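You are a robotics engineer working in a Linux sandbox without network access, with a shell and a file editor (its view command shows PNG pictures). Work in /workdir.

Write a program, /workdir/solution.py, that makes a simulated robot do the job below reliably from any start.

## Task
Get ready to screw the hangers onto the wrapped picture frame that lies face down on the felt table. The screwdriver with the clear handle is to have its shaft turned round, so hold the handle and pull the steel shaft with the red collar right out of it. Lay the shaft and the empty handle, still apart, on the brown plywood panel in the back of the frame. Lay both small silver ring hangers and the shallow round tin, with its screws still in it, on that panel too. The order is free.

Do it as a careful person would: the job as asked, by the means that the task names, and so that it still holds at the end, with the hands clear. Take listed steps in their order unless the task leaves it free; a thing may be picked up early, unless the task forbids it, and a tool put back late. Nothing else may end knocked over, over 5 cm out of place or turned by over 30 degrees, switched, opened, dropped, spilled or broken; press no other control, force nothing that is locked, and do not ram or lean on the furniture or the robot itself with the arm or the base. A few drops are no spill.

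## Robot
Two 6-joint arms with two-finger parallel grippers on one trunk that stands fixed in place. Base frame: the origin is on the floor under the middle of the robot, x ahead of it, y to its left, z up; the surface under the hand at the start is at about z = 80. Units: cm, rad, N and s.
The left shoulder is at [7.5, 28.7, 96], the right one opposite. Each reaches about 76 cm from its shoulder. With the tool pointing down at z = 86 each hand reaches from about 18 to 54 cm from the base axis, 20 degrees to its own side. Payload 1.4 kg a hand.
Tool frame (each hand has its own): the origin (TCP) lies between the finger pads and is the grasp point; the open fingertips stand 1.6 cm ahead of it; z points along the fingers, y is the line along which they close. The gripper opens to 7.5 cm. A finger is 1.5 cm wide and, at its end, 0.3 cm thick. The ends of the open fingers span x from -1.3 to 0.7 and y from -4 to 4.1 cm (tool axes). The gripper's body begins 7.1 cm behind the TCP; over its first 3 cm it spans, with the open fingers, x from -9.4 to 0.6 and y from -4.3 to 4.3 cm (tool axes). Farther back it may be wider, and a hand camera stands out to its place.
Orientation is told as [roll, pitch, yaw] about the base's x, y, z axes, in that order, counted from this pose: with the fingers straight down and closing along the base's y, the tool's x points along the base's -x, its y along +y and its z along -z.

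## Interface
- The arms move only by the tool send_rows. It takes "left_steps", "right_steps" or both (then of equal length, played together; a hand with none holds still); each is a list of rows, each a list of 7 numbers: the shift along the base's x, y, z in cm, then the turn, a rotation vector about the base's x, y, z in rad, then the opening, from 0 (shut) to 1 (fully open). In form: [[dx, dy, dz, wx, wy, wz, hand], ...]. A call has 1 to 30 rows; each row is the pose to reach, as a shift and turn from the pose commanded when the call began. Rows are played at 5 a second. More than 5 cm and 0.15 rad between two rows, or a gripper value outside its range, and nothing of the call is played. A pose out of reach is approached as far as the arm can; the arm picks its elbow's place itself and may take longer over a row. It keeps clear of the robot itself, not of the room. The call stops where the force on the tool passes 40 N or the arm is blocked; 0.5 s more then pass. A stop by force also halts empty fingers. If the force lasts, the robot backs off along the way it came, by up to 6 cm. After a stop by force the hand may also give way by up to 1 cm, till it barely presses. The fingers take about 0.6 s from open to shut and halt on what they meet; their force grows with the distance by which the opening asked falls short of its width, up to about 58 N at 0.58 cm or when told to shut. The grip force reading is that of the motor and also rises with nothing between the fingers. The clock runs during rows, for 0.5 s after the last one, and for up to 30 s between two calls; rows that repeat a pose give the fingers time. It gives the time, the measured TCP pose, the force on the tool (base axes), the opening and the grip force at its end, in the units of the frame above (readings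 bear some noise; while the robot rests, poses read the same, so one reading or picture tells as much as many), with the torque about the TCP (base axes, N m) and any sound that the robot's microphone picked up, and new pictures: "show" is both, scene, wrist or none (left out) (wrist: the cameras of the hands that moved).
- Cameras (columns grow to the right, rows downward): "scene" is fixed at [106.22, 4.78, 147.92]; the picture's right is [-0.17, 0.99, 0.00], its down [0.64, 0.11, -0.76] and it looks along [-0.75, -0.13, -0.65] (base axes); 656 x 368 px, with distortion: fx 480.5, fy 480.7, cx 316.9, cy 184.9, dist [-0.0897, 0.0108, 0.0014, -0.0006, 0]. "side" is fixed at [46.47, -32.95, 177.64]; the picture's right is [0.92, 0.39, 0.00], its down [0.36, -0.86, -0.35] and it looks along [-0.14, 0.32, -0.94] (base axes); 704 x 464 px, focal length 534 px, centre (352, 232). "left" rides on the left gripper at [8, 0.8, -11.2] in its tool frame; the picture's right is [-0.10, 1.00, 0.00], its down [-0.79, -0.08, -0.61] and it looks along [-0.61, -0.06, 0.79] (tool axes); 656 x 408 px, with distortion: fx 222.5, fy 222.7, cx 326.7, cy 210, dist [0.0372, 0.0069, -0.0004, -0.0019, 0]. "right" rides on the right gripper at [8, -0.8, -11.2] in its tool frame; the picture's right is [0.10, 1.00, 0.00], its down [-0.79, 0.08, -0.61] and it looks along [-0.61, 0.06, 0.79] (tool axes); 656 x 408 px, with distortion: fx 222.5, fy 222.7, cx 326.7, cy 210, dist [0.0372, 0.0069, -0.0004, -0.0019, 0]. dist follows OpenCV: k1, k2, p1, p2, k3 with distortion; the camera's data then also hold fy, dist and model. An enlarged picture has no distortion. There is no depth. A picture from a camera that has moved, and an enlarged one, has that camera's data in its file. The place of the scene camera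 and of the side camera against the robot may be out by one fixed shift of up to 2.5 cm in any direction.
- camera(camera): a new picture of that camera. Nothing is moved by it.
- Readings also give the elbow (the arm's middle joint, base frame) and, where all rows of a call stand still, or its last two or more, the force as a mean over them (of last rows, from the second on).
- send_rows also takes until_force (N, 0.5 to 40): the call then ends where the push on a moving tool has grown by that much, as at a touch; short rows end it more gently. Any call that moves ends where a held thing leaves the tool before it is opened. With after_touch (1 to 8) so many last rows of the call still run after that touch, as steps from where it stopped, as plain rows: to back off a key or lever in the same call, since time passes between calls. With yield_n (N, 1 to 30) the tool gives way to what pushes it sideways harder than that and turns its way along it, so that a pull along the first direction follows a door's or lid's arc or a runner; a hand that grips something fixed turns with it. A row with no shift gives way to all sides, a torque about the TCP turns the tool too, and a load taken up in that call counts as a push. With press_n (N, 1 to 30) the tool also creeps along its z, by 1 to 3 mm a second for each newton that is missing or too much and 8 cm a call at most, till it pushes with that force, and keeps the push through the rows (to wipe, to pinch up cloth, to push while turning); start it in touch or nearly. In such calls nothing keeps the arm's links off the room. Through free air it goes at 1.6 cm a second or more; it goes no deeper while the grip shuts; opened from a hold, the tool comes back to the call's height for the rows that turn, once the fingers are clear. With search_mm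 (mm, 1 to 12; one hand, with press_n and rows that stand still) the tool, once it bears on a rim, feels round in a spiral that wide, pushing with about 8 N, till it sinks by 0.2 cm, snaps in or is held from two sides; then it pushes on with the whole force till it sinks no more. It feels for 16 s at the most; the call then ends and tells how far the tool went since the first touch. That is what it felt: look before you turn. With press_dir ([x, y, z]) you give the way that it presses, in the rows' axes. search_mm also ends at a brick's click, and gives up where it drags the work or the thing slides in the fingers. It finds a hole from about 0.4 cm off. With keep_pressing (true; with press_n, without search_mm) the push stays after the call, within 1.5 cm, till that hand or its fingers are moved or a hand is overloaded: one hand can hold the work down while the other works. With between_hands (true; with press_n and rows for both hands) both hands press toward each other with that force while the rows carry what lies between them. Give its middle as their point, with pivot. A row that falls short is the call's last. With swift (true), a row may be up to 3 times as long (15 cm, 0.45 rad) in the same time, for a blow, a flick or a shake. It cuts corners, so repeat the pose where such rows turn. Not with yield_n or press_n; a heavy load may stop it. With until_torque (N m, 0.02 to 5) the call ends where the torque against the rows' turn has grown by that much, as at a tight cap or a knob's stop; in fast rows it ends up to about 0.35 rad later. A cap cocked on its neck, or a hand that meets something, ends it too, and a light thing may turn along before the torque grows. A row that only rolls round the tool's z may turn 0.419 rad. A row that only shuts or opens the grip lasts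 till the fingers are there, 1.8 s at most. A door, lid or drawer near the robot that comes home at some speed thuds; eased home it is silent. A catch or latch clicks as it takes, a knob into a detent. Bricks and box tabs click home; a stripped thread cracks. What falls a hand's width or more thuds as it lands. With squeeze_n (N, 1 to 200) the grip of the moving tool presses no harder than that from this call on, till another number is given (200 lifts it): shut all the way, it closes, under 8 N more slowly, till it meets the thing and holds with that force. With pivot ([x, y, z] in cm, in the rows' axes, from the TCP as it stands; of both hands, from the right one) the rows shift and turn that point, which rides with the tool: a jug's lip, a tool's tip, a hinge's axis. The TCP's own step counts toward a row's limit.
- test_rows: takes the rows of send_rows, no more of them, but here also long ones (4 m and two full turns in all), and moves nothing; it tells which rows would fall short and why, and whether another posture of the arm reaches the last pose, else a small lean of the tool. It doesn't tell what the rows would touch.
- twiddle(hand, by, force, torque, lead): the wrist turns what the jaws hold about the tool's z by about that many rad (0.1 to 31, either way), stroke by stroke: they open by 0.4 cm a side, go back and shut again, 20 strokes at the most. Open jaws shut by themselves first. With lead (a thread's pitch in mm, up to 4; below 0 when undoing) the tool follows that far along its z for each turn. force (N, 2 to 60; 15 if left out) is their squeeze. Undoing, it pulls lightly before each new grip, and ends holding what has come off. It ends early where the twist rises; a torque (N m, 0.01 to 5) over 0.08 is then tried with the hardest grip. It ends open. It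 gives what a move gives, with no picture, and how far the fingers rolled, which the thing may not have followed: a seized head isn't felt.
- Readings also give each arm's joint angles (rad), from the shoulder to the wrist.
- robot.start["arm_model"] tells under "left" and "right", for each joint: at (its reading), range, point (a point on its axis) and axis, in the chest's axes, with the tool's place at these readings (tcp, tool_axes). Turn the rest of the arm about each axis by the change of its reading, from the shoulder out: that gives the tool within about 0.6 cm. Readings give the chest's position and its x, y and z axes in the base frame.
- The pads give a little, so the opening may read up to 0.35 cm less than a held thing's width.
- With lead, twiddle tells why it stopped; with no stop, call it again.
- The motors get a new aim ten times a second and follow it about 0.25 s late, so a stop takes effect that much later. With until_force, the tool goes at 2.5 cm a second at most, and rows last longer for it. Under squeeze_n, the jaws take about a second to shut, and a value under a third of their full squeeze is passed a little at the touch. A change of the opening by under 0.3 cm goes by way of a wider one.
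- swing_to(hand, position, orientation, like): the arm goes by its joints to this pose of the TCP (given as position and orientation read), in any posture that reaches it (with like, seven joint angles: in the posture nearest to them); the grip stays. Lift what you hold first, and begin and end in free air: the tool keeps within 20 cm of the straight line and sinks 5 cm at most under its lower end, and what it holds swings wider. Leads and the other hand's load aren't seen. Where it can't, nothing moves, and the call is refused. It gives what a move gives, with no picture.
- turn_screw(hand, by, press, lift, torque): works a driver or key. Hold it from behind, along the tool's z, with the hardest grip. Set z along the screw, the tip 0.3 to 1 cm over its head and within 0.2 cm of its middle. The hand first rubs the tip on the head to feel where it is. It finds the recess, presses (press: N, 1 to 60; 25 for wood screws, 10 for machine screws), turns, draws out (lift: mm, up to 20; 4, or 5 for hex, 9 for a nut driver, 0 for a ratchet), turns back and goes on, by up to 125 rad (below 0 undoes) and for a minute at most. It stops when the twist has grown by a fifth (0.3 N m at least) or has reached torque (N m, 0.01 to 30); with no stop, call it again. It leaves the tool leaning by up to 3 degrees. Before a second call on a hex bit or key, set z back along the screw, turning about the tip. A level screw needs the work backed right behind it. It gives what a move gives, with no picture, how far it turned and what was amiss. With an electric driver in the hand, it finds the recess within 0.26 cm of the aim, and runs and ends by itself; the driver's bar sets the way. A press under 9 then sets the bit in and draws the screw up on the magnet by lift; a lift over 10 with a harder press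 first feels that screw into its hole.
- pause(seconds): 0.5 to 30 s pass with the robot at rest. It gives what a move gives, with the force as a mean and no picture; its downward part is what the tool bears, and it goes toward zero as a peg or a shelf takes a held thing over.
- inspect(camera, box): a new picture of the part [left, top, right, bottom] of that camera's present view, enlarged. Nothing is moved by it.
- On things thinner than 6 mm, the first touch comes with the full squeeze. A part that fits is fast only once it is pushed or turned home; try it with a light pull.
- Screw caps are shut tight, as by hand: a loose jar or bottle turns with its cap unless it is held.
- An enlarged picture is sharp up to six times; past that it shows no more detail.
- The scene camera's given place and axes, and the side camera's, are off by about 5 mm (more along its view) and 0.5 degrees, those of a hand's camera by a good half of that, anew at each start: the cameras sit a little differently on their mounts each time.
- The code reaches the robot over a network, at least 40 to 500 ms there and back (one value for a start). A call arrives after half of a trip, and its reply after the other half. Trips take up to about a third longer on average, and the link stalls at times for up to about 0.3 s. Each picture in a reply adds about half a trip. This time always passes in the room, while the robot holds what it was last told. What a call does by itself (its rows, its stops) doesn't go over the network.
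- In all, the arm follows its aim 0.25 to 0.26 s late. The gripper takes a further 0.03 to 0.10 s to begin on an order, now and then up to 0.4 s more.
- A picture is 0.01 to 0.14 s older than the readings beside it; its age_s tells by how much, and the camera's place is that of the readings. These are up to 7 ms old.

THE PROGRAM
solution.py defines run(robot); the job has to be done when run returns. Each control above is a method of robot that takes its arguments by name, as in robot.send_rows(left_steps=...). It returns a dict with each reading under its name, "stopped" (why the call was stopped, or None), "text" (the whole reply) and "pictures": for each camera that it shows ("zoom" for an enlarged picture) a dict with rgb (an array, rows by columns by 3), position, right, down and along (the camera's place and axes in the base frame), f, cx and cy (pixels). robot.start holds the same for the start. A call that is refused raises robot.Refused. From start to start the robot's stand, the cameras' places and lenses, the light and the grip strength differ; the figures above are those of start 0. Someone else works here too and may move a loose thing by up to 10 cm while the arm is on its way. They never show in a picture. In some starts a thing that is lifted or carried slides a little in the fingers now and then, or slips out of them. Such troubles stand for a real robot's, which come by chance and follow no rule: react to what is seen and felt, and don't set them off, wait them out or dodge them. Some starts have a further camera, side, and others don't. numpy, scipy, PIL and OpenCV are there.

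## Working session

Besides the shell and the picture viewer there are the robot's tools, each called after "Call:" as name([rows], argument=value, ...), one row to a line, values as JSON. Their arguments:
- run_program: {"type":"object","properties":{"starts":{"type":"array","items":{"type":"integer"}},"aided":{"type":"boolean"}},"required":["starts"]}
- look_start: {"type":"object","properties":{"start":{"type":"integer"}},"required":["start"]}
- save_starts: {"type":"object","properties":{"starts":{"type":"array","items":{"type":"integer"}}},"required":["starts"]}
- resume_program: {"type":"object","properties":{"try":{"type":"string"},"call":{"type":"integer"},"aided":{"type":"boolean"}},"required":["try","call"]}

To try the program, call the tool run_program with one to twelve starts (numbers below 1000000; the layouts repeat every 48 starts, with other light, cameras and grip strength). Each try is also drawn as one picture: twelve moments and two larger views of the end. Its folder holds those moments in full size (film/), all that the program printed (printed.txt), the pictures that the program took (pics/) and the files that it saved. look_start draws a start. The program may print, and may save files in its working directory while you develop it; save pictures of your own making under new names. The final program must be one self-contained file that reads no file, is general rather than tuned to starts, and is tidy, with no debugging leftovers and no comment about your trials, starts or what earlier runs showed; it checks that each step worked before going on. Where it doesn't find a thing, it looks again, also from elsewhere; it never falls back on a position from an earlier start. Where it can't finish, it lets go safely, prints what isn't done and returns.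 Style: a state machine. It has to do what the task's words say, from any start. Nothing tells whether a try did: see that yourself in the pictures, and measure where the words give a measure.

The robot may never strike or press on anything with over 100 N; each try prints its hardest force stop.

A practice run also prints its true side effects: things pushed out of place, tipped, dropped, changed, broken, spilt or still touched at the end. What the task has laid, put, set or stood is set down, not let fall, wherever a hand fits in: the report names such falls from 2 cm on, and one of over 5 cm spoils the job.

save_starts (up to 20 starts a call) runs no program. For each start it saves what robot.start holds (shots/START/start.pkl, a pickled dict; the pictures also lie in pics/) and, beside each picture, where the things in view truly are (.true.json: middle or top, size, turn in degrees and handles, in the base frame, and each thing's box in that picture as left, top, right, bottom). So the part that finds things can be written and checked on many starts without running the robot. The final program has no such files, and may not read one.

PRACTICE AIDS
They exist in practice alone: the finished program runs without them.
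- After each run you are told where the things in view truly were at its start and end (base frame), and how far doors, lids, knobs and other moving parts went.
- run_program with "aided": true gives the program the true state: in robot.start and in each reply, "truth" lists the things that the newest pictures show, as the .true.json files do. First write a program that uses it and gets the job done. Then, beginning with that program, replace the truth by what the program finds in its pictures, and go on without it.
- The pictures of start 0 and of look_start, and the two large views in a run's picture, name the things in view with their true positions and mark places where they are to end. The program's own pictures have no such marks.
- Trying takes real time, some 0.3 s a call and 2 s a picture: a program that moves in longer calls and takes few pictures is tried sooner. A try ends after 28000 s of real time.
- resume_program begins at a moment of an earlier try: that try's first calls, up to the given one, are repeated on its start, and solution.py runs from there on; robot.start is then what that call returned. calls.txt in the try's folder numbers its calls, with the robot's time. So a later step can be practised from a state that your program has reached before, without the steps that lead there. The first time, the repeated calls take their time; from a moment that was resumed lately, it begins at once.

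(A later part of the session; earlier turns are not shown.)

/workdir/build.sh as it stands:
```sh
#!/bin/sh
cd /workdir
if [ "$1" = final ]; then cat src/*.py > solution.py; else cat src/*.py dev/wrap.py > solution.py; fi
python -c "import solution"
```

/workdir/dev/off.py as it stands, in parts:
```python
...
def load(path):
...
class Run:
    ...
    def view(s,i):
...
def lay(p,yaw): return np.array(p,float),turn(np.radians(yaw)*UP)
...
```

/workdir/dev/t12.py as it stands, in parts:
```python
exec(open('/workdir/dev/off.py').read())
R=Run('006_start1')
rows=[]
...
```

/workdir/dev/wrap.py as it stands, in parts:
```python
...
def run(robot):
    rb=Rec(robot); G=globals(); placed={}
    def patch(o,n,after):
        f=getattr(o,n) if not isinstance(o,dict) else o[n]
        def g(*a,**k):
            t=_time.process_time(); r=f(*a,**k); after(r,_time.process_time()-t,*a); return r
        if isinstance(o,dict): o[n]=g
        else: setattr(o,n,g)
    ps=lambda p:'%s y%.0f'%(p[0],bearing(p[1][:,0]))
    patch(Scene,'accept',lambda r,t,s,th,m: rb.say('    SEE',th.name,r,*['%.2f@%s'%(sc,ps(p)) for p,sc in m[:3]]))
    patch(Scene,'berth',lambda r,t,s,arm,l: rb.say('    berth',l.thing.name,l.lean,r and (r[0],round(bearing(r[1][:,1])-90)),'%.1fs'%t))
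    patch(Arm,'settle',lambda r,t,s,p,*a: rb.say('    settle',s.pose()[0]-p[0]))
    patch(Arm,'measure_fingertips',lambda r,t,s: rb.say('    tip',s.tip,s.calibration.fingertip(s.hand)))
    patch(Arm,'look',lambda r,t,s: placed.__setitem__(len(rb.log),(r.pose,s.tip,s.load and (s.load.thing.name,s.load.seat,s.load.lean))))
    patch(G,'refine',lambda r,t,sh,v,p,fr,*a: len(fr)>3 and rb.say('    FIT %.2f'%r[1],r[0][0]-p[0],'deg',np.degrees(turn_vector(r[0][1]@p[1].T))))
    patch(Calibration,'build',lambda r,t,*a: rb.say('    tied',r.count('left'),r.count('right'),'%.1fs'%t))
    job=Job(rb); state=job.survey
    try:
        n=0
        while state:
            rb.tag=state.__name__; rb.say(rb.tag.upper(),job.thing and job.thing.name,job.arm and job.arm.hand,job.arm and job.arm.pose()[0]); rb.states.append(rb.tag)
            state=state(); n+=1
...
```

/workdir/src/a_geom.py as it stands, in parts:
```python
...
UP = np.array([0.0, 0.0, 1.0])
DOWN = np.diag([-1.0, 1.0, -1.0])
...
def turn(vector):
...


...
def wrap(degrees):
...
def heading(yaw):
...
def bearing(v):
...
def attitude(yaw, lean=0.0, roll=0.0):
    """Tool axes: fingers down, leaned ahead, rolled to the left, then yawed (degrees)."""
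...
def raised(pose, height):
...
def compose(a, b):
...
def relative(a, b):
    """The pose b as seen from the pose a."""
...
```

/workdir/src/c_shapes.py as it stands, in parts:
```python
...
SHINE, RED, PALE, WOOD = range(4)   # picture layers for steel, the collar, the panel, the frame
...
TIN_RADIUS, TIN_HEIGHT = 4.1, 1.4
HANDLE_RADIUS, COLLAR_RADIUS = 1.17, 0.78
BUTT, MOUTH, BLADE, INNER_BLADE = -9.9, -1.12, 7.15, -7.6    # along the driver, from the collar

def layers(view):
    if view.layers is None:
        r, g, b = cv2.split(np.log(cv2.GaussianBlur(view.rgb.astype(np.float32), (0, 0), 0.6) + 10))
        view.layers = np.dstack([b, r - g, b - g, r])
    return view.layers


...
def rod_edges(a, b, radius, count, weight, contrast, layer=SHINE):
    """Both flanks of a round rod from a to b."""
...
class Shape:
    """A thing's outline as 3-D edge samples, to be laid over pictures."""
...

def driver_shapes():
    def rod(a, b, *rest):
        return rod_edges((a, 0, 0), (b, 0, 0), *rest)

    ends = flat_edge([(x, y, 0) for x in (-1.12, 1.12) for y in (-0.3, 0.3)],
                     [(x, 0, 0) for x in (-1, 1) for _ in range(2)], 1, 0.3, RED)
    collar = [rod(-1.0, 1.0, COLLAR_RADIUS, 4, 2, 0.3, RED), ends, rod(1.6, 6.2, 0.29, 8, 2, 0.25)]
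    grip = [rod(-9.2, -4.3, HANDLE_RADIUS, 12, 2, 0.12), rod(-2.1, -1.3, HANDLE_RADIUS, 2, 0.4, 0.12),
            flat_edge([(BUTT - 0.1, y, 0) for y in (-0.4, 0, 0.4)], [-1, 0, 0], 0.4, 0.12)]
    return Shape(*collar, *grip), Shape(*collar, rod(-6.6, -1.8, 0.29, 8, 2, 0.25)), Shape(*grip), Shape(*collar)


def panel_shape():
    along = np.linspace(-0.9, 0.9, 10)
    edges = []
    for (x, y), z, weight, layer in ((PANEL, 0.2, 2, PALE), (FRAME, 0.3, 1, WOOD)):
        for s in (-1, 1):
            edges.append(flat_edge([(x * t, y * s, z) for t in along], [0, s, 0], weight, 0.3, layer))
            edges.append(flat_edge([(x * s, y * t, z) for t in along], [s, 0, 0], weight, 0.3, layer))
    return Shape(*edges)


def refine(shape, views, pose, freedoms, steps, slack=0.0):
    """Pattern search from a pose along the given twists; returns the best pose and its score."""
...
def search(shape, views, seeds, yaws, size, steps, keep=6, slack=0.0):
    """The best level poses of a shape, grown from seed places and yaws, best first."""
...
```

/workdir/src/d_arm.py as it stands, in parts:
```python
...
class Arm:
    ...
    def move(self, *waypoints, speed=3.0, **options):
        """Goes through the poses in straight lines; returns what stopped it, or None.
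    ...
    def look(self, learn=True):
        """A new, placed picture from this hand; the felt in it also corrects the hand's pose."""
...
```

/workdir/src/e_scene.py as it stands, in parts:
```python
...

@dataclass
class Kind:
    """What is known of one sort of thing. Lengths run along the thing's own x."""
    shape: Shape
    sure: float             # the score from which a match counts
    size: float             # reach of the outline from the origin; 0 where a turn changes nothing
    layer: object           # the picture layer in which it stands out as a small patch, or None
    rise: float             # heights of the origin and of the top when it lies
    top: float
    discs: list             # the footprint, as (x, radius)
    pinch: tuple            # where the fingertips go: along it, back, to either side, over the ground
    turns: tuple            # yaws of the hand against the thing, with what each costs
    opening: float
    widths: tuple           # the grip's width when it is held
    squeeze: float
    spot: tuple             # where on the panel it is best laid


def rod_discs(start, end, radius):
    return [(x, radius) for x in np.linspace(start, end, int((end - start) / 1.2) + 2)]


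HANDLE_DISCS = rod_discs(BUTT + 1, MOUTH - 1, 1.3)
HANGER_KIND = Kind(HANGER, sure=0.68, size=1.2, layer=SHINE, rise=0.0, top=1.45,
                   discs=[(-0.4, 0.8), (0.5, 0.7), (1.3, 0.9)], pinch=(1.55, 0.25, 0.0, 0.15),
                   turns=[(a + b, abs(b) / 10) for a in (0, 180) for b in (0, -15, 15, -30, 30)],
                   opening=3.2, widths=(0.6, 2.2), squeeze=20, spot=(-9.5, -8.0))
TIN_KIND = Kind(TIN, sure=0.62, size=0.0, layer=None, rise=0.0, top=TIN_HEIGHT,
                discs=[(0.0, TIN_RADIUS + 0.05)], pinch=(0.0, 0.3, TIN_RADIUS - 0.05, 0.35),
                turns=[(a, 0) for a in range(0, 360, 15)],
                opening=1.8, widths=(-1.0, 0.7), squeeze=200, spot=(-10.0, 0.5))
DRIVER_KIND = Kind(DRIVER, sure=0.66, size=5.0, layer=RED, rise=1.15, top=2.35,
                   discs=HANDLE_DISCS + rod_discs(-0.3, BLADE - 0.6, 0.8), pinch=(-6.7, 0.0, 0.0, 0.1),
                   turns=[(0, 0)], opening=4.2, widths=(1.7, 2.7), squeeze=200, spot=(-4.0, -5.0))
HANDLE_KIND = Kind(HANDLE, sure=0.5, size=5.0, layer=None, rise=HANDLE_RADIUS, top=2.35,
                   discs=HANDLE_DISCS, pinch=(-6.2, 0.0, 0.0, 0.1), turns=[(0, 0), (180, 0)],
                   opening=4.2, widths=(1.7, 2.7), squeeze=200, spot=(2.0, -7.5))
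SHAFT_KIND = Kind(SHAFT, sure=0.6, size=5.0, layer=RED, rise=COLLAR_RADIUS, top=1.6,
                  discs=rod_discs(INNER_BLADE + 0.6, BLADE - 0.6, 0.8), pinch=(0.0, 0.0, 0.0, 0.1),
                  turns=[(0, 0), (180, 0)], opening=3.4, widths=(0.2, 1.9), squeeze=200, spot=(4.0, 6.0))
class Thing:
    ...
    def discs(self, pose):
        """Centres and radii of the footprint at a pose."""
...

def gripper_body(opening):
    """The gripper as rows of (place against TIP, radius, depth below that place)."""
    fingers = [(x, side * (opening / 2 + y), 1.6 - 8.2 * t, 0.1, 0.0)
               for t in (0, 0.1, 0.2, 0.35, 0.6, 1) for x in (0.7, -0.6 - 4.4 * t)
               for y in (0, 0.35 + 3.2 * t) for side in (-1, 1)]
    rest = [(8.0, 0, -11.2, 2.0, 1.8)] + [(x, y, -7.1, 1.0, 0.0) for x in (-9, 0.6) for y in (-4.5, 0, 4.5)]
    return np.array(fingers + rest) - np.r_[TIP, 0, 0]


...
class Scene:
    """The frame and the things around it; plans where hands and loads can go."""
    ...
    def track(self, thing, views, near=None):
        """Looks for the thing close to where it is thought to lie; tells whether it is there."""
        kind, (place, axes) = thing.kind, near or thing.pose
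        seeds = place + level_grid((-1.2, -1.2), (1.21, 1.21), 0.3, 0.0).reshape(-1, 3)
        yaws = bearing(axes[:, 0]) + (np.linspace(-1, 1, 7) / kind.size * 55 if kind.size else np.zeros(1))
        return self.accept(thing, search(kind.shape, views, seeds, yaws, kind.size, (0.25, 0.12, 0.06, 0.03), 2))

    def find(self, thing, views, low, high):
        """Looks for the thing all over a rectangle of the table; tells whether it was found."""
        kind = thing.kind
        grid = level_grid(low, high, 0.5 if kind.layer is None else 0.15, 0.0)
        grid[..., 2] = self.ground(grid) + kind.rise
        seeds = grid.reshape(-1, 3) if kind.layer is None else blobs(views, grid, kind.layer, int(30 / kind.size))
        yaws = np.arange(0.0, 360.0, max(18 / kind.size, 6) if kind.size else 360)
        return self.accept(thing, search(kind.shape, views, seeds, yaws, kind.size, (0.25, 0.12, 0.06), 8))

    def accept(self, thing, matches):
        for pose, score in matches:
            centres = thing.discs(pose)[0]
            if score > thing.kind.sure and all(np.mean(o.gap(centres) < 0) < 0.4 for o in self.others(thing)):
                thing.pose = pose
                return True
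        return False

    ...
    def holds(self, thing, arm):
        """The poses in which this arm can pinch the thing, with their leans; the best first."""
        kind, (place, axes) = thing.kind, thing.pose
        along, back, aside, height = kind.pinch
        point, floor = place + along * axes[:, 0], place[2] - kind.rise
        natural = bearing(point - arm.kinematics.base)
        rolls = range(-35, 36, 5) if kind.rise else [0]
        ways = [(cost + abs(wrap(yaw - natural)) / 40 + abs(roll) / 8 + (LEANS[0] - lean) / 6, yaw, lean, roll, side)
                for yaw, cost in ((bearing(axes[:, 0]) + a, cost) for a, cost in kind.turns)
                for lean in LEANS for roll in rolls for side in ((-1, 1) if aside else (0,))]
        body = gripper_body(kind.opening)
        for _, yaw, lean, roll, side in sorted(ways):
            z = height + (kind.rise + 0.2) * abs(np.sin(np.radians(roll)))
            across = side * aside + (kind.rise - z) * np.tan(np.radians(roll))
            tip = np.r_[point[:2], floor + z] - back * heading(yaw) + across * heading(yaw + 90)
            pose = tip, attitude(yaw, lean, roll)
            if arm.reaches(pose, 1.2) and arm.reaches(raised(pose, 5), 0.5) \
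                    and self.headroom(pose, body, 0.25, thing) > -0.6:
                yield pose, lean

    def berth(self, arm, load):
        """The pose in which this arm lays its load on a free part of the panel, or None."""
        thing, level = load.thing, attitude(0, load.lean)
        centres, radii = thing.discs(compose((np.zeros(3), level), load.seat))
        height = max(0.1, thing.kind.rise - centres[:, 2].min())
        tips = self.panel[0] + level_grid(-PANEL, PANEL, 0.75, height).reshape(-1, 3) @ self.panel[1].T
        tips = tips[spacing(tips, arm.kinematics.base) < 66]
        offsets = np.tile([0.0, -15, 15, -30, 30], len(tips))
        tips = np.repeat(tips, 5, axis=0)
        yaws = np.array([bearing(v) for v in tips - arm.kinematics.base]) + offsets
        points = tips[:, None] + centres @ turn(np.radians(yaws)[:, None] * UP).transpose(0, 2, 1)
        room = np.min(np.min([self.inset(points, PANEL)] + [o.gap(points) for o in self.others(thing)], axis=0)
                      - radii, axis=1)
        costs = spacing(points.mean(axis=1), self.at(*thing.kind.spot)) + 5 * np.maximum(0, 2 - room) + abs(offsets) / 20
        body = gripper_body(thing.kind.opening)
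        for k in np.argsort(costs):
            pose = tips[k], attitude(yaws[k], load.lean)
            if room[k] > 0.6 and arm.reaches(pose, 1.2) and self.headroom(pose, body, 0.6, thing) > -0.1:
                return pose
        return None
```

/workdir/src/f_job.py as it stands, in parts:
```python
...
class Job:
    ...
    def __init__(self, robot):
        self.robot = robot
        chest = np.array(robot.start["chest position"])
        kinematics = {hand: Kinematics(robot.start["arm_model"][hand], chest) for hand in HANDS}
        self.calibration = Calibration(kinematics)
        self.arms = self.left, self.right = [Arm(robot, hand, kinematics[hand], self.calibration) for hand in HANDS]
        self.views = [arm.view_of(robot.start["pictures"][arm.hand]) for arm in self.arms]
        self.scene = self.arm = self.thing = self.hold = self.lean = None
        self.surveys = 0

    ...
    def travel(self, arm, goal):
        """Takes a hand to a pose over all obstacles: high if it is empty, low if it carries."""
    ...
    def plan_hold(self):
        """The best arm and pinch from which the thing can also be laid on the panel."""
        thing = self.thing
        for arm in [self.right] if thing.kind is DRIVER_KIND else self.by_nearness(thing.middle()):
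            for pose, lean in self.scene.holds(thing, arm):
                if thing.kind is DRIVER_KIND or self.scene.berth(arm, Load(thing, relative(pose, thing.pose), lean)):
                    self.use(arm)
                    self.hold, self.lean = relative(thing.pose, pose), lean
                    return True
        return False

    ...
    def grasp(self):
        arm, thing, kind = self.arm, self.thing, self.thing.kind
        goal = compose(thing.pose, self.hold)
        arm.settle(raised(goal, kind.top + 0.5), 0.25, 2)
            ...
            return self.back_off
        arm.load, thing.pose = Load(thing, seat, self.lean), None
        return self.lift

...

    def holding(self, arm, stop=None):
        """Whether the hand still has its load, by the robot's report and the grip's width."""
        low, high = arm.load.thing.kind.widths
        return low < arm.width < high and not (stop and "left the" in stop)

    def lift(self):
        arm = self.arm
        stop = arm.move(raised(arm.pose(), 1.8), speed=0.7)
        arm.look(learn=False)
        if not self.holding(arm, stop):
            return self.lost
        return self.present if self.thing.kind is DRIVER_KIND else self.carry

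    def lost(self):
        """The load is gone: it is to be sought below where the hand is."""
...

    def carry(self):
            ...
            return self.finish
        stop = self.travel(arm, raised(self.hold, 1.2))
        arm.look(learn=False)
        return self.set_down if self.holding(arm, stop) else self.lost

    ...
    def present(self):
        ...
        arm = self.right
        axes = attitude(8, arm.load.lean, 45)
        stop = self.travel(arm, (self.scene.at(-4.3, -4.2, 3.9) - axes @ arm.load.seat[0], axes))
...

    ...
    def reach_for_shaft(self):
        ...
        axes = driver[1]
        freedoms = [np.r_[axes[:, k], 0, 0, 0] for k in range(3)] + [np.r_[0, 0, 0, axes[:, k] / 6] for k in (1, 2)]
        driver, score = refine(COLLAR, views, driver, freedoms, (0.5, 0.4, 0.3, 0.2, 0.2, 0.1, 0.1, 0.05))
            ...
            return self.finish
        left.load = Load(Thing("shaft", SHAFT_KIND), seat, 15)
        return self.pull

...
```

View /workdir/view/a.png

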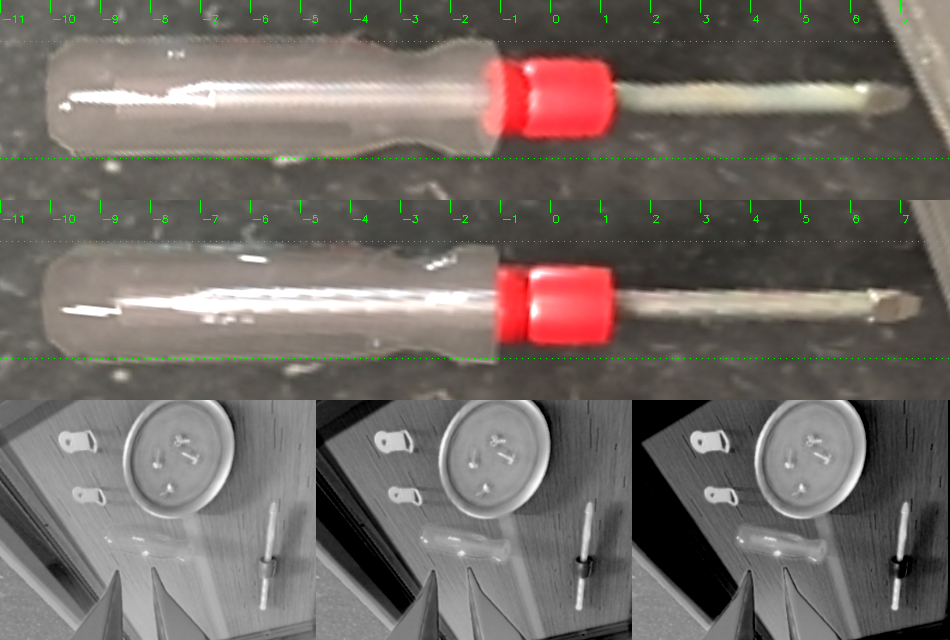

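```bash
cd /workdir; python - <<'E'
p='src/c_shapes.py'; s=open(p).read()
s=s.replace("view.layers = np.dstack([b, r - g, b - g, r])","view.layers = np.dstack([b - 1.5 * np.maximum(r - b - 0.3, 0), r - g, b - g, r])")
a=s.index("def driver_shapes"); b=s.index("def panel_shape")
s=s[:a]+'''def driver_shapes():
    def rod(a, b, *rest):
        return rod_edges((a, 0, 0), (b, 0, 0), *rest)

    def dome(x, way, radius, weight, contrast, layer=SHINE):
        return np.array([[x, 0, 0, *heading(90 + a), -way, radius, weight / 3, contrast, layer, 9.0]
                         for a in (-30, 0, 30)])

    collar = [rod(-0.9, 1.0, COLLAR_RADIUS, 4, 2, 0.3, RED), rod(1.6, 6.2, 0.29, 8, 2, 0.25),
              dome(0.5, 1, COLLAR_RADIUS, 0.6, 0.3, RED), dome(-0.4, -1, COLLAR_RADIUS, 0.4, 0.3, RED)]
    grip = [rod(-9.2, -3.9, HANDLE_RADIUS, 10, 2, 0.15), rod(-1.8, -1.2, HANDLE_RADIUS, 1, 0.3, 0.15),
            dome(BUTT + 1.05, -1, 1.1, 1, 0.15)]
    return (Shape(*collar, *grip), Shape(*collar, rod(-6.6, -1.8, 0.29, 8, 2, 0.25)),
            Shape(*grip, dome(MOUTH - 0.9, 1, 1.05, 0.5, 0.15)), Shape(*collar))


'''+s[b:]
s=s.replace("-9.9, -1.12, 7.15, -7.6","-10.1, -1.1, 7.2, -7.6")
open(p,'w').write(s)
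E
cat > dev/t13.py <<'E'
exec(open('/workdir/dev/off.py').read())
R=Run('006_start1'); S=Scene(R.panel)
def acc(th,m): print('   ',th.name,*['%.2f@%s y%.0f'%(s,p[0][:2],bearing(p[1][:,0])) for p,s in m[:3]])
S.accept=acc
def tr(kind,name,p,idx):
    for i in idx:
        print(i,end=''); th=Thing(name,kind); th.pose=p; S.track(th,[R.view(i)])
tr(DRIVER_KIND,'drv',lay([58.37,-6.8,81.15],90),(29,33,37,39,45,51,54,66))
tr(HANDLE_KIND,'hdl',lay([50.8,19.7,83.27],46),(104,120,135,155,157))
tr(SHAFT_KIND,'sh',lay([55.4,27.8,82.88],-7),(94,104,155,157))
tr(TIN_KIND,'tin',lay([41.1,21.7,82.1],0),(120,135,157))
tr(HANGER_KIND,'hg',lay([40.1,13.8,82.1],65),(135,152,157))
print('empty')
for k,n in ((HANDLE_KIND,'hdl'),(TIN_KIND,'tin'),(HANGER_KIND,'hg'),(DRIVER_KIND,'drv'),(SHAFT_KIND,'sh')):
    tr(k,n,lay([48.3,-23,80+k.rise],20),(136+1,)); tr(k,n,lay([48,26,82.1+k.rise],10),(94,))
print('wide')
for k,n in ((HANDLE_KIND,'hdl'),(TIN_KIND,'tin'),(HANGER_KIND,'hg'),(SHAFT_KIND,'sh')):
    t=time.time(); S.find(Thing(n,k),[R.view(157)],(31,3),(59,31)); print(time.time()-t)
E
python dev/t13.py
```

```text
29    drv 0.87@[58.46 -6.77] y90 0.31@[57.82 -7.66] y96
33    drv 0.63@[58.43 -6.64] y91 0.42@[57.69 -6.67] y91
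37    drv 0.96@[58.4  -6.83] y90 0.30@[57.26 -6.12] y100
39    drv 0.86@[58.46 -6.8 ] y90 0.38@[59.07 -7.02] y85
45    drv 0.65@[58.43 -6.76] y91 0.39@[57.45 -6.24] y90
51    drv 0.87@[58.46 -6.8 ] y90 0.37@[57.67 -5.16] y97
54    drv 0.66@[58.4  -6.68] y91 0.37@[57.67 -7.53] y91
66    drv 0.64@[58.43 -6.76] y91 0.39@[57.39 -6.34] y91
104    hdl 0.96@[50.09 18.88] y47 0.86@[52.12 20.6 ] y45
120    hdl 0.96@[49.81 19.55] y45 0.94@[50.68 20.9 ] y47
135    hdl 1.00@[50.34 21.64] y50 0.69@[49.29 20.36] y49
155    hdl 0.80@[49.75 21.64] y54 0.50@[51.17 20.19] y41
157    hdl 0.95@[49.95 21.7 ] y54 0.83@[51.67 19.76] y35
94    sh 0.94@[55.44 27.8 ] y-8 0.74@[56.26 27.72] y-8
104    sh 1.00@[55.32 28.04] y-6 0.96@[55.68 27.92] y-3
155    sh 0.94@[55.33 27.67] y-6 0.82@[55.68 27.64] y-6
157    sh 0.98@[55.32 27.77] y-8 0.91@[55.68 27.83] y-8
120    tin 0.93@[41.22 21.79] y0 0.66@[41.38 21.69] y0
135    tin 0.86@[40.96 22.21] y0 0.54@[40.76 20.54] y0
157    tin 0.95@[41.01 21.76] y0 0.20@[40.3 22.7] y0
135    hg 1.00@[40.1  13.86] y65 0.44@[40.62 14.55] y30
152    hg 1.00@[40.16 13.83] y65 0.43@[40.72 14.29] y15
157    hg 0.96@[40.16 13.62] y66 0.52@[40.54 14.26] y61
empty
137    hdl
94    hdl
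137    tin 0.09@[ 49.17 -24.42] y20 0.08@[ 47.47 -21.64] y20
94    tin 0.20@[50.03 24.7 ] y10 0.07@[48.18 27.41] y10
137    hg 0.21@[ 50.15 -22.83] y-20 0.17@[ 48.61 -22.  ] y57
94    hg 0.19@[50.06 26.87] y-25 0.16@[49.44 26.97] y46
137    drv 0.07@[ 49.75 -21.9 ] y21
94    drv 0.09@[49.28 26.39] y0 0.07@[48.9  24.74] y-3
137    sh 0.09@[ 49.19 -22.99] y24 0.08@[ 50.15 -22.18] y14
94    sh 0.12@[49.52 26.3 ] y0 0.10@[50.03 24.74] y31
wide
    hdl 0.95@[50.   21.69] y53 0.94@[43.38 12.87] y-127 0.89@[44.56  8.88] y-1
1.4649982452392578
    tin 0.95@[41.   21.75] y0 0.48@[31.31  5.44] y0 0.46@[36.56 12.06] y0
0.04319572448730469
    hg 0.97@[36.49 15.  ] y72 0.96@[40.17 13.65] y66 0.76@[31.19  9.04] y-129
0.21385622024536133
    sh 0.98@[55.32 27.78] y-8 0.98@[55.39 27.78] y172 0.49@[32.67  8.99] y180
0.15451741218566895
```

```bash
cd /workdir; python - <<'E'
p='src/e_scene.py'; s=open(p).read()
a=s.index("@dataclass\nclass Load"); b=s.index("def gripper_body")
s=s[:a]+'''@dataclass
class Load:
    """A held thing and its pose against the hand."""
    thing: Thing
    seat: tuple

    def level(self):
        """The hand's attitude, at yaw 0, in which the thing is level."""
        along, _, up = (DOWN @ self.seat[1]).T
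        if self.thing.kind.rise:
            up = np.cross(along, [0, np.sign(along[0]), 0])
        lean, roll = np.degrees([np.arctan2(up[0], up[2]), np.arcsin(up[1])])
        return attitude(0, np.clip(lean, 0, 36), np.clip(roll, -10, 10))

    def body(self):
        centres, radii = self.thing.discs(self.seat)
        return np.c_[centres, radii, np.minimum(radii, self.thing.kind.rise)]

    def examine(self, view, hand):
        """Fits the seat to the holding hand's picture, as the thing may have tilted or slid there."""
        kind, pose = self.thing.kind, compose(hand, self.seat)
        ahead, across, inward = hand[1].T
        pivots = [across] if kind.rise else [across, np.cross(across, UP)]
        freedoms = [np.r_[way, 0, 0, 0] for way in (ahead, inward, 0.5 * across)]
        freedoms += [np.r_[np.cross(axis, pose[0] - hand[0]), axis] / (kind.size or TIN_RADIUS) / 1.5 for axis in pivots]
        _, before = refine(kind.shape, [view], pose, freedoms, (0.08, 0.04))
        pose, score = refine(kind.shape, [view], pose, freedoms, (0.4, 0.3, 0.2, 0.2, 0.1, 0.1, 0.05))
        if score > max(before + 0.15, kind.sure - 0.1):
            self.seat = relative(hand, pose)
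        return score


'''+s[b:]
s=s.replace('''search(kind.shape, views, seeds, yaws, kind.size, (0.25, 0.12, 0.06, 0.03), 2))''','''matches, kind.sure - 0.17)''')
s=s.replace('''        return self.accept(thing, matches, kind.sure - 0.17)''','''        matches = search(kind.shape, views, seeds, yaws, kind.size, (0.25, 0.12, 0.06, 0.03), 2)
        return self.accept(thing, matches, kind.sure - 0.17)''')
s=s.replace('''        return self.accept(thing, search(kind.shape, views, seeds, yaws, kind.size, (0.25, 0.12, 0.06), 8))''','''        matches = search(kind.shape, views, seeds, yaws, kind.size, (0.25, 0.12, 0.06), 8)
        return self.accept(thing, matches, kind.sure)''')
s=s.replace("def accept(self, thing, matches):","def accept(self, thing, matches, least):").replace("if score > thing.kind.sure and all","if score > least and all")
s=s.replace("HANDLE, sure=0.5,","HANDLE, sure=0.72,").replace("SHAFT, sure=0.6,","SHAFT, sure=0.68,").replace("TIN, sure=0.62","TIN, sure=0.66").replace("HANGER, sure=0.68","HANGER, sure=0.76")
s=s.replace("can pinch the thing, with their leans; the best first","can pinch the thing, the best first").replace("yield pose, lean","yield pose")
s=s.replace("thing, level = load.thing, attitude(0, load.lean)","thing, level = load.thing, load.level()").replace("pose = tips[k], attitude(yaws[k], load.lean)","pose = tips[k], turn(np.radians(yaws[k]) * UP) @ level")
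open(p,'w').write(s)
p='src/f_job.py'; s=open(p).read()
s=s.replace("self.hold = self.lean = None","self.hold = None").replace("for pose, lean in self.scene.holds","for pose in self.scene.holds").replace("relative(pose, thing.pose), lean))","relative(pose, thing.pose)))")
s=s.replace("self.hold, self.lean = relative(thing.pose, pose), lean","self.hold = relative(thing.pose, pose)").replace("Load(thing, seat, self.lean)","Load(thing, seat)").replace("seat, 15)","seat)")
s=s.replace("axes = attitude(8, arm.load.lean, 45)","axes = attitude(8, 0, 45) @ DOWN @ arm.load.level()")
a=s.index("    def holding("); b=s.index("    def lost(")
s=s[:a]+'''    def holding(self, arm, stop=None):
        """Whether the hand still has its load: by the robot's report, the grip's width and a picture."""
        low, high = arm.load.thing.kind.widths
        if not low < arm.width < high or (stop and "left" in stop):
            return False
        return arm.load.examine(arm.look(learn=False), arm.pose()) > 0.4 or low > 0

    def lift(self):
        arm = self.arm
        if not self.holding(arm, arm.move(raised(arm.pose(), 2.0), speed=0.7)):
            return self.lost
        return self.present if self.thing.kind is DRIVER_KIND else self.carry

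'''+s[b:]
s=s.replace("""        stop = self.travel(arm, raised(self.hold, 1.2))
        arm.look(learn=False)
""","""        stop = self.travel(arm, raised(self.hold, 1.2))
""")
s=s.replace("np.r_[0, 0, 0, axes[:, k] / 6]","np.r_[0, 0, 0, axes[:, k] / 12]")
open(p,'w').write(s)
p='dev/wrap.py'; s=open(p).read()
s=s.replace("lambda r,t,s,th,m:","lambda r,t,s,th,m,*a:").replace("l.thing.name,l.lean,r and (r[0],round(bearing(r[1][:,1])-90))","l.thing.name,r and (r[0],round(bearing(r[1][:,1])-90),round(np.degrees(np.arccos(-r[1][2,2]))))").replace(",s.load.seat,s.load.lean)",",s.load.seat)")
open(p,'w').write(s)
E
./build.sh
```

```text
(no output)
```

Call:
run_program(starts=[20,21,22,23,24,25,26,27])

```text
start 20: the program ran to its end; ended at 247 s after 130 calls; force stops 0; side effects: none; picture: runs/007_start20/film.png
truly, at the start (base frame, cm): screwdriver middle [57.9, -11.4, 81.2], turned 3.0 degrees; frame back top [50.0, 22.5, 82.1], turned -90.0 degrees; picture hanger middle [51.9, -6.0, 80.7], turned 0.0 degrees; picture hanger middle [44.9, -8.0, 80.7], turned 0.0 degrees; screw tin middle [48.0, -22.0, 80.7], turned -90.0 degrees; wrapped picture frame middle [50.0, 22.5, 81.3], turned -90.0 degrees; cardboard strip middle [54.9, -41.5, 80.1], turned -90.0 degrees; hanging cord middle [52.2, -61.7, 80.2]; stapler base middle [61.7, -41.5, 80.2], turned to 0.1 degrees (shut 170.0, open 0.0); screwdriver shaft middle [57.8, -6.0, 81.1], turned 3.0 degrees
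truly, at the end (base frame, cm): screwdriver middle [44.9, 16.1, 83.3], turned -40.0 degrees; frame back top [50.0, 22.5, 82.1], turned -90.0 degrees; picture hanger middle [36.3, 17.3, 82.8], turned 71.0 degrees; picture hanger middle [39.2, 14.7, 82.8], turned 66.0 degrees; screw tin middle [40.7, 22.9, 82.8], turned -85.0 degrees; wood screw middle [39.8, 24.3, 82.8], turned -41.0 degrees; wood screw middle [39.5, 22.2, 82.8], turned 19.0 degrees; wood screw middle [40.8, 24.2, 82.8], turned 110.0 degrees; wood screw middle [41.9, 21.3, 82.8], turned -171.0 degrees; wrapped picture frame middle [50.0, 22.5, 81.3], turned -90.0 degrees; screwdriver shaft middle [54.7, 28.6, 82.9], turned -93.0 degrees; cardboard strip middle [54.9, -41.5, 80.1], turned -90.0 degrees; hanging cord middle [52.2, -61.7, 80.2]; stapler base middle [61.7, -41.5, 80.2], turned to 0.1 degrees (shut 170.0, open 0.0)
truly, parts that move: stapler base turns from 170 (shut) to 0 (open) degrees: 0.1 at the start, 0.1 to 0.1 on the way, 0.1 at the end; stapler handle turns from 0 (shut) to 8 (open) degrees: -0 at the start, -0 to -0 on the way, -0 at the end
Done.

start 21: the program ran to its end; ended at 271 s after 131 calls; force stops 0; side effects: none; picture: runs/007_start21/film.png
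truly, at the start (base frame, cm): screwdriver middle [57.9, -16.4, 81.2], turned 3.0 degrees; frame back top [50.0, 17.5, 82.1], turned -90.0 degrees; picture hanger middle [51.9, -11.0, 80.7], turned 0.0 degrees; picture hanger middle [44.9, -13.0, 80.7], turned 0.0 degrees; screw tin middle [48.0, -27.0, 80.7], turned -90.0 degrees; wood screw middle [46.8, -27.6, 80.6], turned 25.0 degrees; wrapped picture frame middle [50.0, 17.5, 81.3], turned -90.0 degrees; screwdriver shaft middle [57.8, -11.0, 81.1], turned 3.0 degrees
truly, at the end (base frame, cm): screwdriver middle [52.2, 11.0, 83.3], turned -62.0 degrees; frame back top [50.0, 17.5, 82.1], turned -90.0 degrees; picture hanger middle [41.0, 9.5, 82.8], turned 46.0 degrees; picture hanger middle [38.3, 11.9, 82.8], turned 52.0 degrees; screw tin middle [40.7, 18.6, 82.8], turned -41.0 degrees; wood screw middle [39.3, 18.9, 82.8], turned 6.0 degrees; wood screw middle [40.3, 19.5, 82.8], turned 152.0 degrees; wood screw middle [40.5, 17.1, 82.8], turned 78.0 degrees; wood screw middle [43.0, 18.2, 82.8], turned -129.0 degrees; wrapped picture frame middle [50.0, 17.5, 81.3], turned -90.0 degrees; screwdriver shaft middle [53.7, 24.1, 82.9], turned -98.0 degrees; cardboard strip middle [54.9, -46.5, 80.1], turned -90.0 degrees; stapler base middle [61.7, -46.5, 80.2], turned to 0.1 degrees (shut 170.0, open 0.0)
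truly, parts that move: stapler handle turns from 0 (shut) to 8 (open) degrees: -0 at the start, -0 to -0 on the way, -0 at the end; stapler base turns from 170 (shut) to 0 (open) degrees: 0.1 at the start, 0.1 to 0.1 on the way, 0.1 at the end
Done.

start 22: the program ran to its end; ended at 441 s after 129 calls; force stops 0; side effects: none; picture: runs/007_start22/film.png
truly, at the start (base frame, cm): screwdriver middle [57.9, -11.4, 81.2], turned 3.0 degrees; frame back top [50.0, 22.5, 82.1], turned -90.0 degrees; picture hanger middle [51.9, -6.0, 80.7], turned 0.0 degrees; picture hanger middle [44.9, -8.0, 80.7], turned 0.0 degrees; screw tin middle [48.0, -22.0, 80.7], turned -90.0 degrees; wrapped picture frame middle [50.0, 22.5, 81.3], turned -90.0 degrees; screwdriver shaft middle [57.8, -6.0, 81.1], turned 3.0 degrees; cardboard strip middle [54.9, -41.5, 80.1], turned -90.0 degrees; stapler handle middle [66.0, -30.9, 82.2], turned to -0.0 degrees (shut 0.0, open 8.0)
truly, at the end (base frame, cm): screwdriver middle [41.2, 15.8, 83.3], turned -53.0 degrees; frame back top [50.0, 22.5, 82.1], turned -90.0 degrees; picture hanger middle [37.6, 18.0, 82.8], turned 54.0 degrees; picture hanger middle [45.4, 12.4, 83.0], turned 41.0 degrees; screw tin middle [48.0, -22.0, 80.7], turned -90.0 degrees; wood screw middle [46.8, -22.6, 80.6], turned 25.0 degrees; wrapped picture frame middle [50.0, 22.5, 81.3], turned -90.0 degrees; wood screw middle [47.4, -20.5, 80.6], turned -50.0 degrees; wood screw middle [49.2, -23.8, 80.6], turned -179.0 degrees; screwdriver shaft middle [54.3, 28.1, 82.9], turned -92.0 degrees; cardboard strip middle [54.9, -41.5, 80.1], turned -90.0 degrees
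truly, parts that move: stapler handle turns from 0 (shut) to 8 (open) degrees: -0 at the start, -0 to -0 on the way, -0 at the end; stapler base turns from 170 (shut) to 0 (open) degrees: 0.1 at the start, 0.1 to 0.1 on the way, 0.1 at the end
Not done: tin
seek seek seek seek seek seek seek seek

start 23: the program ran to its end; ended at 244 s after 141 calls; force stops 0; side effects: none; picture: runs/007_start23/film.png
truly, at the start (base frame, cm): screwdriver middle [57.9, -16.4, 81.2], turned 3.0 degrees; frame back top [50.0, 17.5, 82.1], turned -90.0 degrees; picture hanger middle [51.9, -11.0, 80.7], turned 0.0 degrees; picture hanger middle [44.9, -13.0, 80.7], turned 0.0 degrees; screw tin middle [48.0, -27.0, 80.7], turned -90.0 degrees; wrapped picture frame middle [50.0, 17.5, 81.3], turned -90.0 degrees; cardboard strip middle [54.9, -46.5, 80.1], turned -90.0 degrees; hanging cord middle [52.2, -66.7, 80.2]; stapler base middle [61.7, -46.5, 80.2], turned to 0.1 degrees (shut 170.0, open 0.0); screwdriver shaft middle [57.8, -11.0, 81.1], turned 3.0 degrees
truly, at the end (base frame, cm): screwdriver middle [51.3, 11.1, 83.3], turned -62.0 degrees; frame back top [50.0, 17.5, 82.1], turned -90.0 degrees; picture hanger middle [40.7, 9.9, 83.0], turned 45.0 degrees; picture hanger middle [36.0, 10.2, 82.8], turned 48.0 degrees; screw tin middle [39.7, 18.6, 82.8], turned -43.0 degrees; wood screw middle [38.3, 19.6, 82.8], turned 21.0 degrees; wood screw middle [38.1, 19.2, 82.8], turned -5.0 degrees; wood screw middle [39.2, 17.3, 82.8], turned 72.0 degrees; wood screw middle [41.6, 18.3, 82.8], turned -131.0 degrees; wrapped picture frame middle [50.0, 17.5, 81.3], turned -90.0 degrees; screwdriver shaft middle [54.1, 23.9, 82.9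], turned -99.0 degrees; cardboard strip middle [54.9, -46.5, 80.1], turned -90.0 degrees
truly, parts that move: stapler base turns from 170 (shut) to 0 (open) degrees: 0.1 at the start, 0.1 to 0.1 on the way, 0.1 at the end; stapler handle turns from 0 (shut) to 8 (open) degrees: -0 at the start, -0 to -0 on the way, -0 at the end
Done.
lost back_off seek

start 24: the program ran to its end; ended at 542 s after 233 calls; force stops 0; side effects: none; picture: runs/007_start24/film.png
truly, at the start (base frame, cm): screwdriver middle [57.9, -11.4, 81.2], turned 3.0 degrees; frame back top [50.0, 22.5, 82.1], turned -90.0 degrees; picture hanger middle [51.9, -6.0, 80.7], turned 0.0 degrees; picture hanger middle [44.9, -8.0, 80.7], turned 0.0 degrees; screw tin middle [48.0, -22.0, 80.7], turned -90.0 degrees; wrapped picture frame middle [50.0, 22.5, 81.3], turned -90.0 degrees; cardboard strip middle [54.9, -41.5, 80.1], turned -90.0 degrees; hanging cord middle [52.2, -61.7, 80.2]; wood screw middle [46.8, -22.6, 80.6], turned 25.0 degrees; wood screw middle [49.2, -23.8, 80.6], turned -179.0 degrees; screwdriver shaft middle [57.8, -5.9, 81.1], turned 3.0 degrees; stapler base middle [61.7, -41.4, 80.2], turned to 0.1 degrees (shut 170.0, open 0.0)
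truly, at the end (base frame, cm): screwdriver middle [45.2, 16.9, 83.3], turned -34.0 degrees; frame back top [50.0, 22.5, 82.1], turned -90.0 degrees; picture hanger middle [39.0, 14.3, 82.8], turned 52.0 degrees; picture hanger middle [45.7, -7.9, 80.9], turned -2.0 degrees; screw tin middle [39.3, 21.8, 82.8], turned -84.0 degrees; wood screw middle [37.9, 23.8, 83.2], turned 104.0 degrees; wood screw middle [40.4, 24.2, 82.8], turned -180.0 degrees; wrapped picture frame middle [50.0, 22.5, 81.3], turned -90.0 degrees; screwdriver shaft middle [54.8, 28.7, 82.9], turned -93.0 degrees; cardboard strip middle [54.9, -41.5, 80.1], turned -90.0 degrees; wood screw middle [43.8, -4.6, 80.2], turned 176.0 degrees; wood screw middle [41.6, -3.7, 80.2], turned 109.0 degrees; hanging cord middle [52.2, -61.7, 80.2]; stapler base middle [61.7, -41.4, 80.2], turned to 0.1 degrees (shut 170.0, open 0.0)
truly, parts that move: stapler base turns from 170 (shut) to 0 (open) degrees: 0.1 at the start, 0.1 to 0.1 on the way, 0.1 at the end; stapler handle turns from 0 (shut) to 8 (open) degrees: -0 at the start, -0 to -0 on the way, -0 at the end
Not done: second hanger
seek seek seek seek back_off seek

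start 25: the program ran to its end; ended at 264 s after 129 calls; force stops 0; side effects: none; picture: runs/007_start25/film.png
truly, at the start (base frame, cm): screwdriver middle [57.9, -16.4, 81.2], turned 3.0 degrees; frame back top [50.0, 17.5, 82.1], turned -90.0 degrees; picture hanger middle [51.9, -11.0, 80.7], turned 0.0 degrees; picture hanger middle [44.9, -13.0, 80.7], turned 0.0 degrees; screw tin middle [48.0, -27.0, 80.7], turned -90.0 degrees; wrapped picture frame middle [50.0, 17.5, 81.3], turned -90.0 degrees; cardboard strip middle [54.9, -46.5, 80.1], turned -90.0 degrees; hanging cord middle [52.2, -66.7, 80.2]; stapler base middle [61.7, -46.5, 80.2], turned to 0.1 degrees (shut 170.0, open 0.0); screwdriver shaft middle [57.8, -11.0, 81.1], turned 3.0 degrees
truly, at the end (base frame, cm): screwdriver middle [50.5, 10.2, 83.3], turned -61.0 degrees; frame back top [50.0, 17.5, 82.1], turned -90.0 degrees; picture hanger middle [41.7, 10.2, 83.0], turned 46.0 degrees; picture hanger middle [37.5, 11.9, 82.8], turned 50.0 degrees; screw tin middle [40.8, 18.9, 82.8], turned -42.0 degrees; wood screw middle [39.5, 19.0, 82.8], turned 0.0 degrees; wood screw middle [40.3, 19.9, 82.8], turned 110.0 degrees; wood screw middle [40.7, 17.2, 82.8], turned 76.0 degrees; wood screw middle [43.2, 18.3, 82.8], turned -128.0 degrees; wrapped picture frame middle [50.0, 17.5, 81.3], turned -90.0 degrees; cardboard strip middle [54.9, -46.5, 80.1], turned -90.0 degrees; screwdriver shaft middle [54.9, 23.9, 82.9], turned -97.0 degrees; stapler base middle [61.7, -46.5, 80.2], turned to 0.1 degrees (shut 170.0, open 0.0)
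truly, parts that move: stapler base turns from 170 (shut) to 0 (open) degrees: 0.1 at the start, 0.1 to 0.1 on the way, 0.1 at the end; stapler handle turns from 0 (shut) to 8 (open) degrees: -0 at the start, -0 to -0 on the way, -0 at the end
Done.

start 26: the program ran to its end; ended at 265 s after 126 calls; force stops 0; side effects: none; picture: runs/007_start26/film.png
truly, at the start (base frame, cm): screwdriver middle [57.9, -16.4, 81.2], turned 3.0 degrees; frame back top [50.0, 17.5, 82.1], turned -90.0 degrees; picture hanger middle [51.9, -11.0, 80.7], turned 0.0 degrees; picture hanger middle [44.9, -13.0, 80.7], turned 0.0 degrees; screw tin middle [48.0, -27.0, 80.7], turned -90.0 degrees; wrapped picture frame middle [50.0, 17.5, 81.3], turned -90.0 degrees; wood screw middle [46.8, -27.6, 80.6], turned 25.0 degrees; cardboard strip middle [54.9, -46.5, 80.1], turned -90.0 degrees; wood screw middle [49.2, -28.8, 80.6], turned -179.0 degrees; hanging cord middle [52.2, -66.7, 80.2]; stapler base middle [61.7, -46.5, 80.2], turned to 0.1 degrees (shut 170.0, open 0.0); screwdriver shaft middle [57.8, -11.0, 81.1], turned 3.0 degrees
truly, at the end (base frame, cm): screwdriver middle [51.9, 11.2, 83.3], turned -62.0 degrees; frame back top [50.0, 17.5, 82.1], turned -90.0 degrees; picture hanger middle [41.6, 10.0, 82.8], turned 44.0 degrees; picture hanger middle [37.3, 10.9, 82.9], turned 51.0 degrees; screw tin middle [40.1, 18.7, 82.8], turned -38.0 degrees; wood screw middle [38.6, 19.1, 82.8], turned 5.0 degrees; wood screw middle [39.6, 19.7, 82.8], turned 158.0 degrees; wood screw middle [39.8, 17.4, 82.8], turned 77.0 degrees; wood screw middle [42.3, 18.5, 82.8], turned -128.0 degrees; wrapped picture frame middle [50.0, 17.5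, 81.3], turned -90.0 degrees; screwdriver shaft middle [54.6, 23.9, 82.9], turned -98.0 degrees; cardboard strip middle [54.9, -46.5, 80.1], turned -90.0 degrees
truly, parts that move: stapler base turns from 170 (shut) to 0 (open) degrees: 0.1 at the start, 0.1 to 0.1 on the way, 0.1 at the end; stapler handle turns from 0 (shut) to 8 (open) degrees: -0 at the start, -0 to -0 on the way, -0 at the end
Done.

start 27: the program ran to its end; ended at 235 s after 127 calls; force stops 0; side effects: none; picture: runs/007_start27/film.png
truly, at the start (base frame, cm): screwdriver middle [57.9, -16.4, 81.2], turned 3.0 degrees; frame back top [50.0, 17.5, 82.1], turned -90.0 degrees; picture hanger middle [51.9, -11.0, 80.7], turned 0.0 degrees; picture hanger middle [44.9, -13.0, 80.7], turned 0.0 degrees; screw tin middle [48.0, -27.0, 80.7], turned -90.0 degrees; wrapped picture frame middle [50.0, 17.5, 81.3], turned -90.0 degrees; cardboard strip middle [54.9, -46.5, 80.1], turned -90.0 degrees; hanging cord middle [52.2, -66.7, 80.2]; screwdriver shaft middle [57.8, -11.0, 81.1], turned 3.0 degrees; stapler base middle [61.7, -46.5, 80.2], turned to 0.1 degrees (shut 170.0, open 0.0)
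truly, at the end (base frame, cm): screwdriver middle [51.2, 9.7, 83.3], turned -61.0 degrees; frame back top [50.0, 17.5, 82.1], turned -90.0 degrees; picture hanger middle [41.4, 9.4, 82.8], turned 49.0 degrees; picture hanger middle [37.7, 11.1, 82.8], turned 54.0 degrees; screw tin middle [41.3, 18.5, 82.8], turned -41.0 degrees; wood screw middle [39.7, 19.0, 82.8], turned -1.0 degrees; wood screw middle [40.6, 19.6, 82.8], turned 151.0 degrees; wood screw middle [40.9, 17.1, 82.8], turned 75.0 degrees; wood screw middle [43.3, 18.2, 82.8], turned -130.0 degrees; wrapped picture frame middle [50.0, 17.5, 81.3], turned -90.0 degrees; cardboard strip middle [54.9, -46.5, 80.1], turned -90.0 degrees; screwdriver shaft middle [54.7, 23.1, 82.9], turned -99.0 degrees; stapler base middle [61.7, -46.5, 80.2], turned to 0.1 degrees (shut 170.0, open 0.0)
truly, parts that move: stapler base turns from 170 (shut) to 0 (open) degrees: 0.1 at the start, 0.1 to 0.1 on the way, 0.1 at the end; stapler handle turns from 0 (shut) to 8 (open) degrees: -0 at the start, -0 to -0 on the way, -0 at the end
Done.
```

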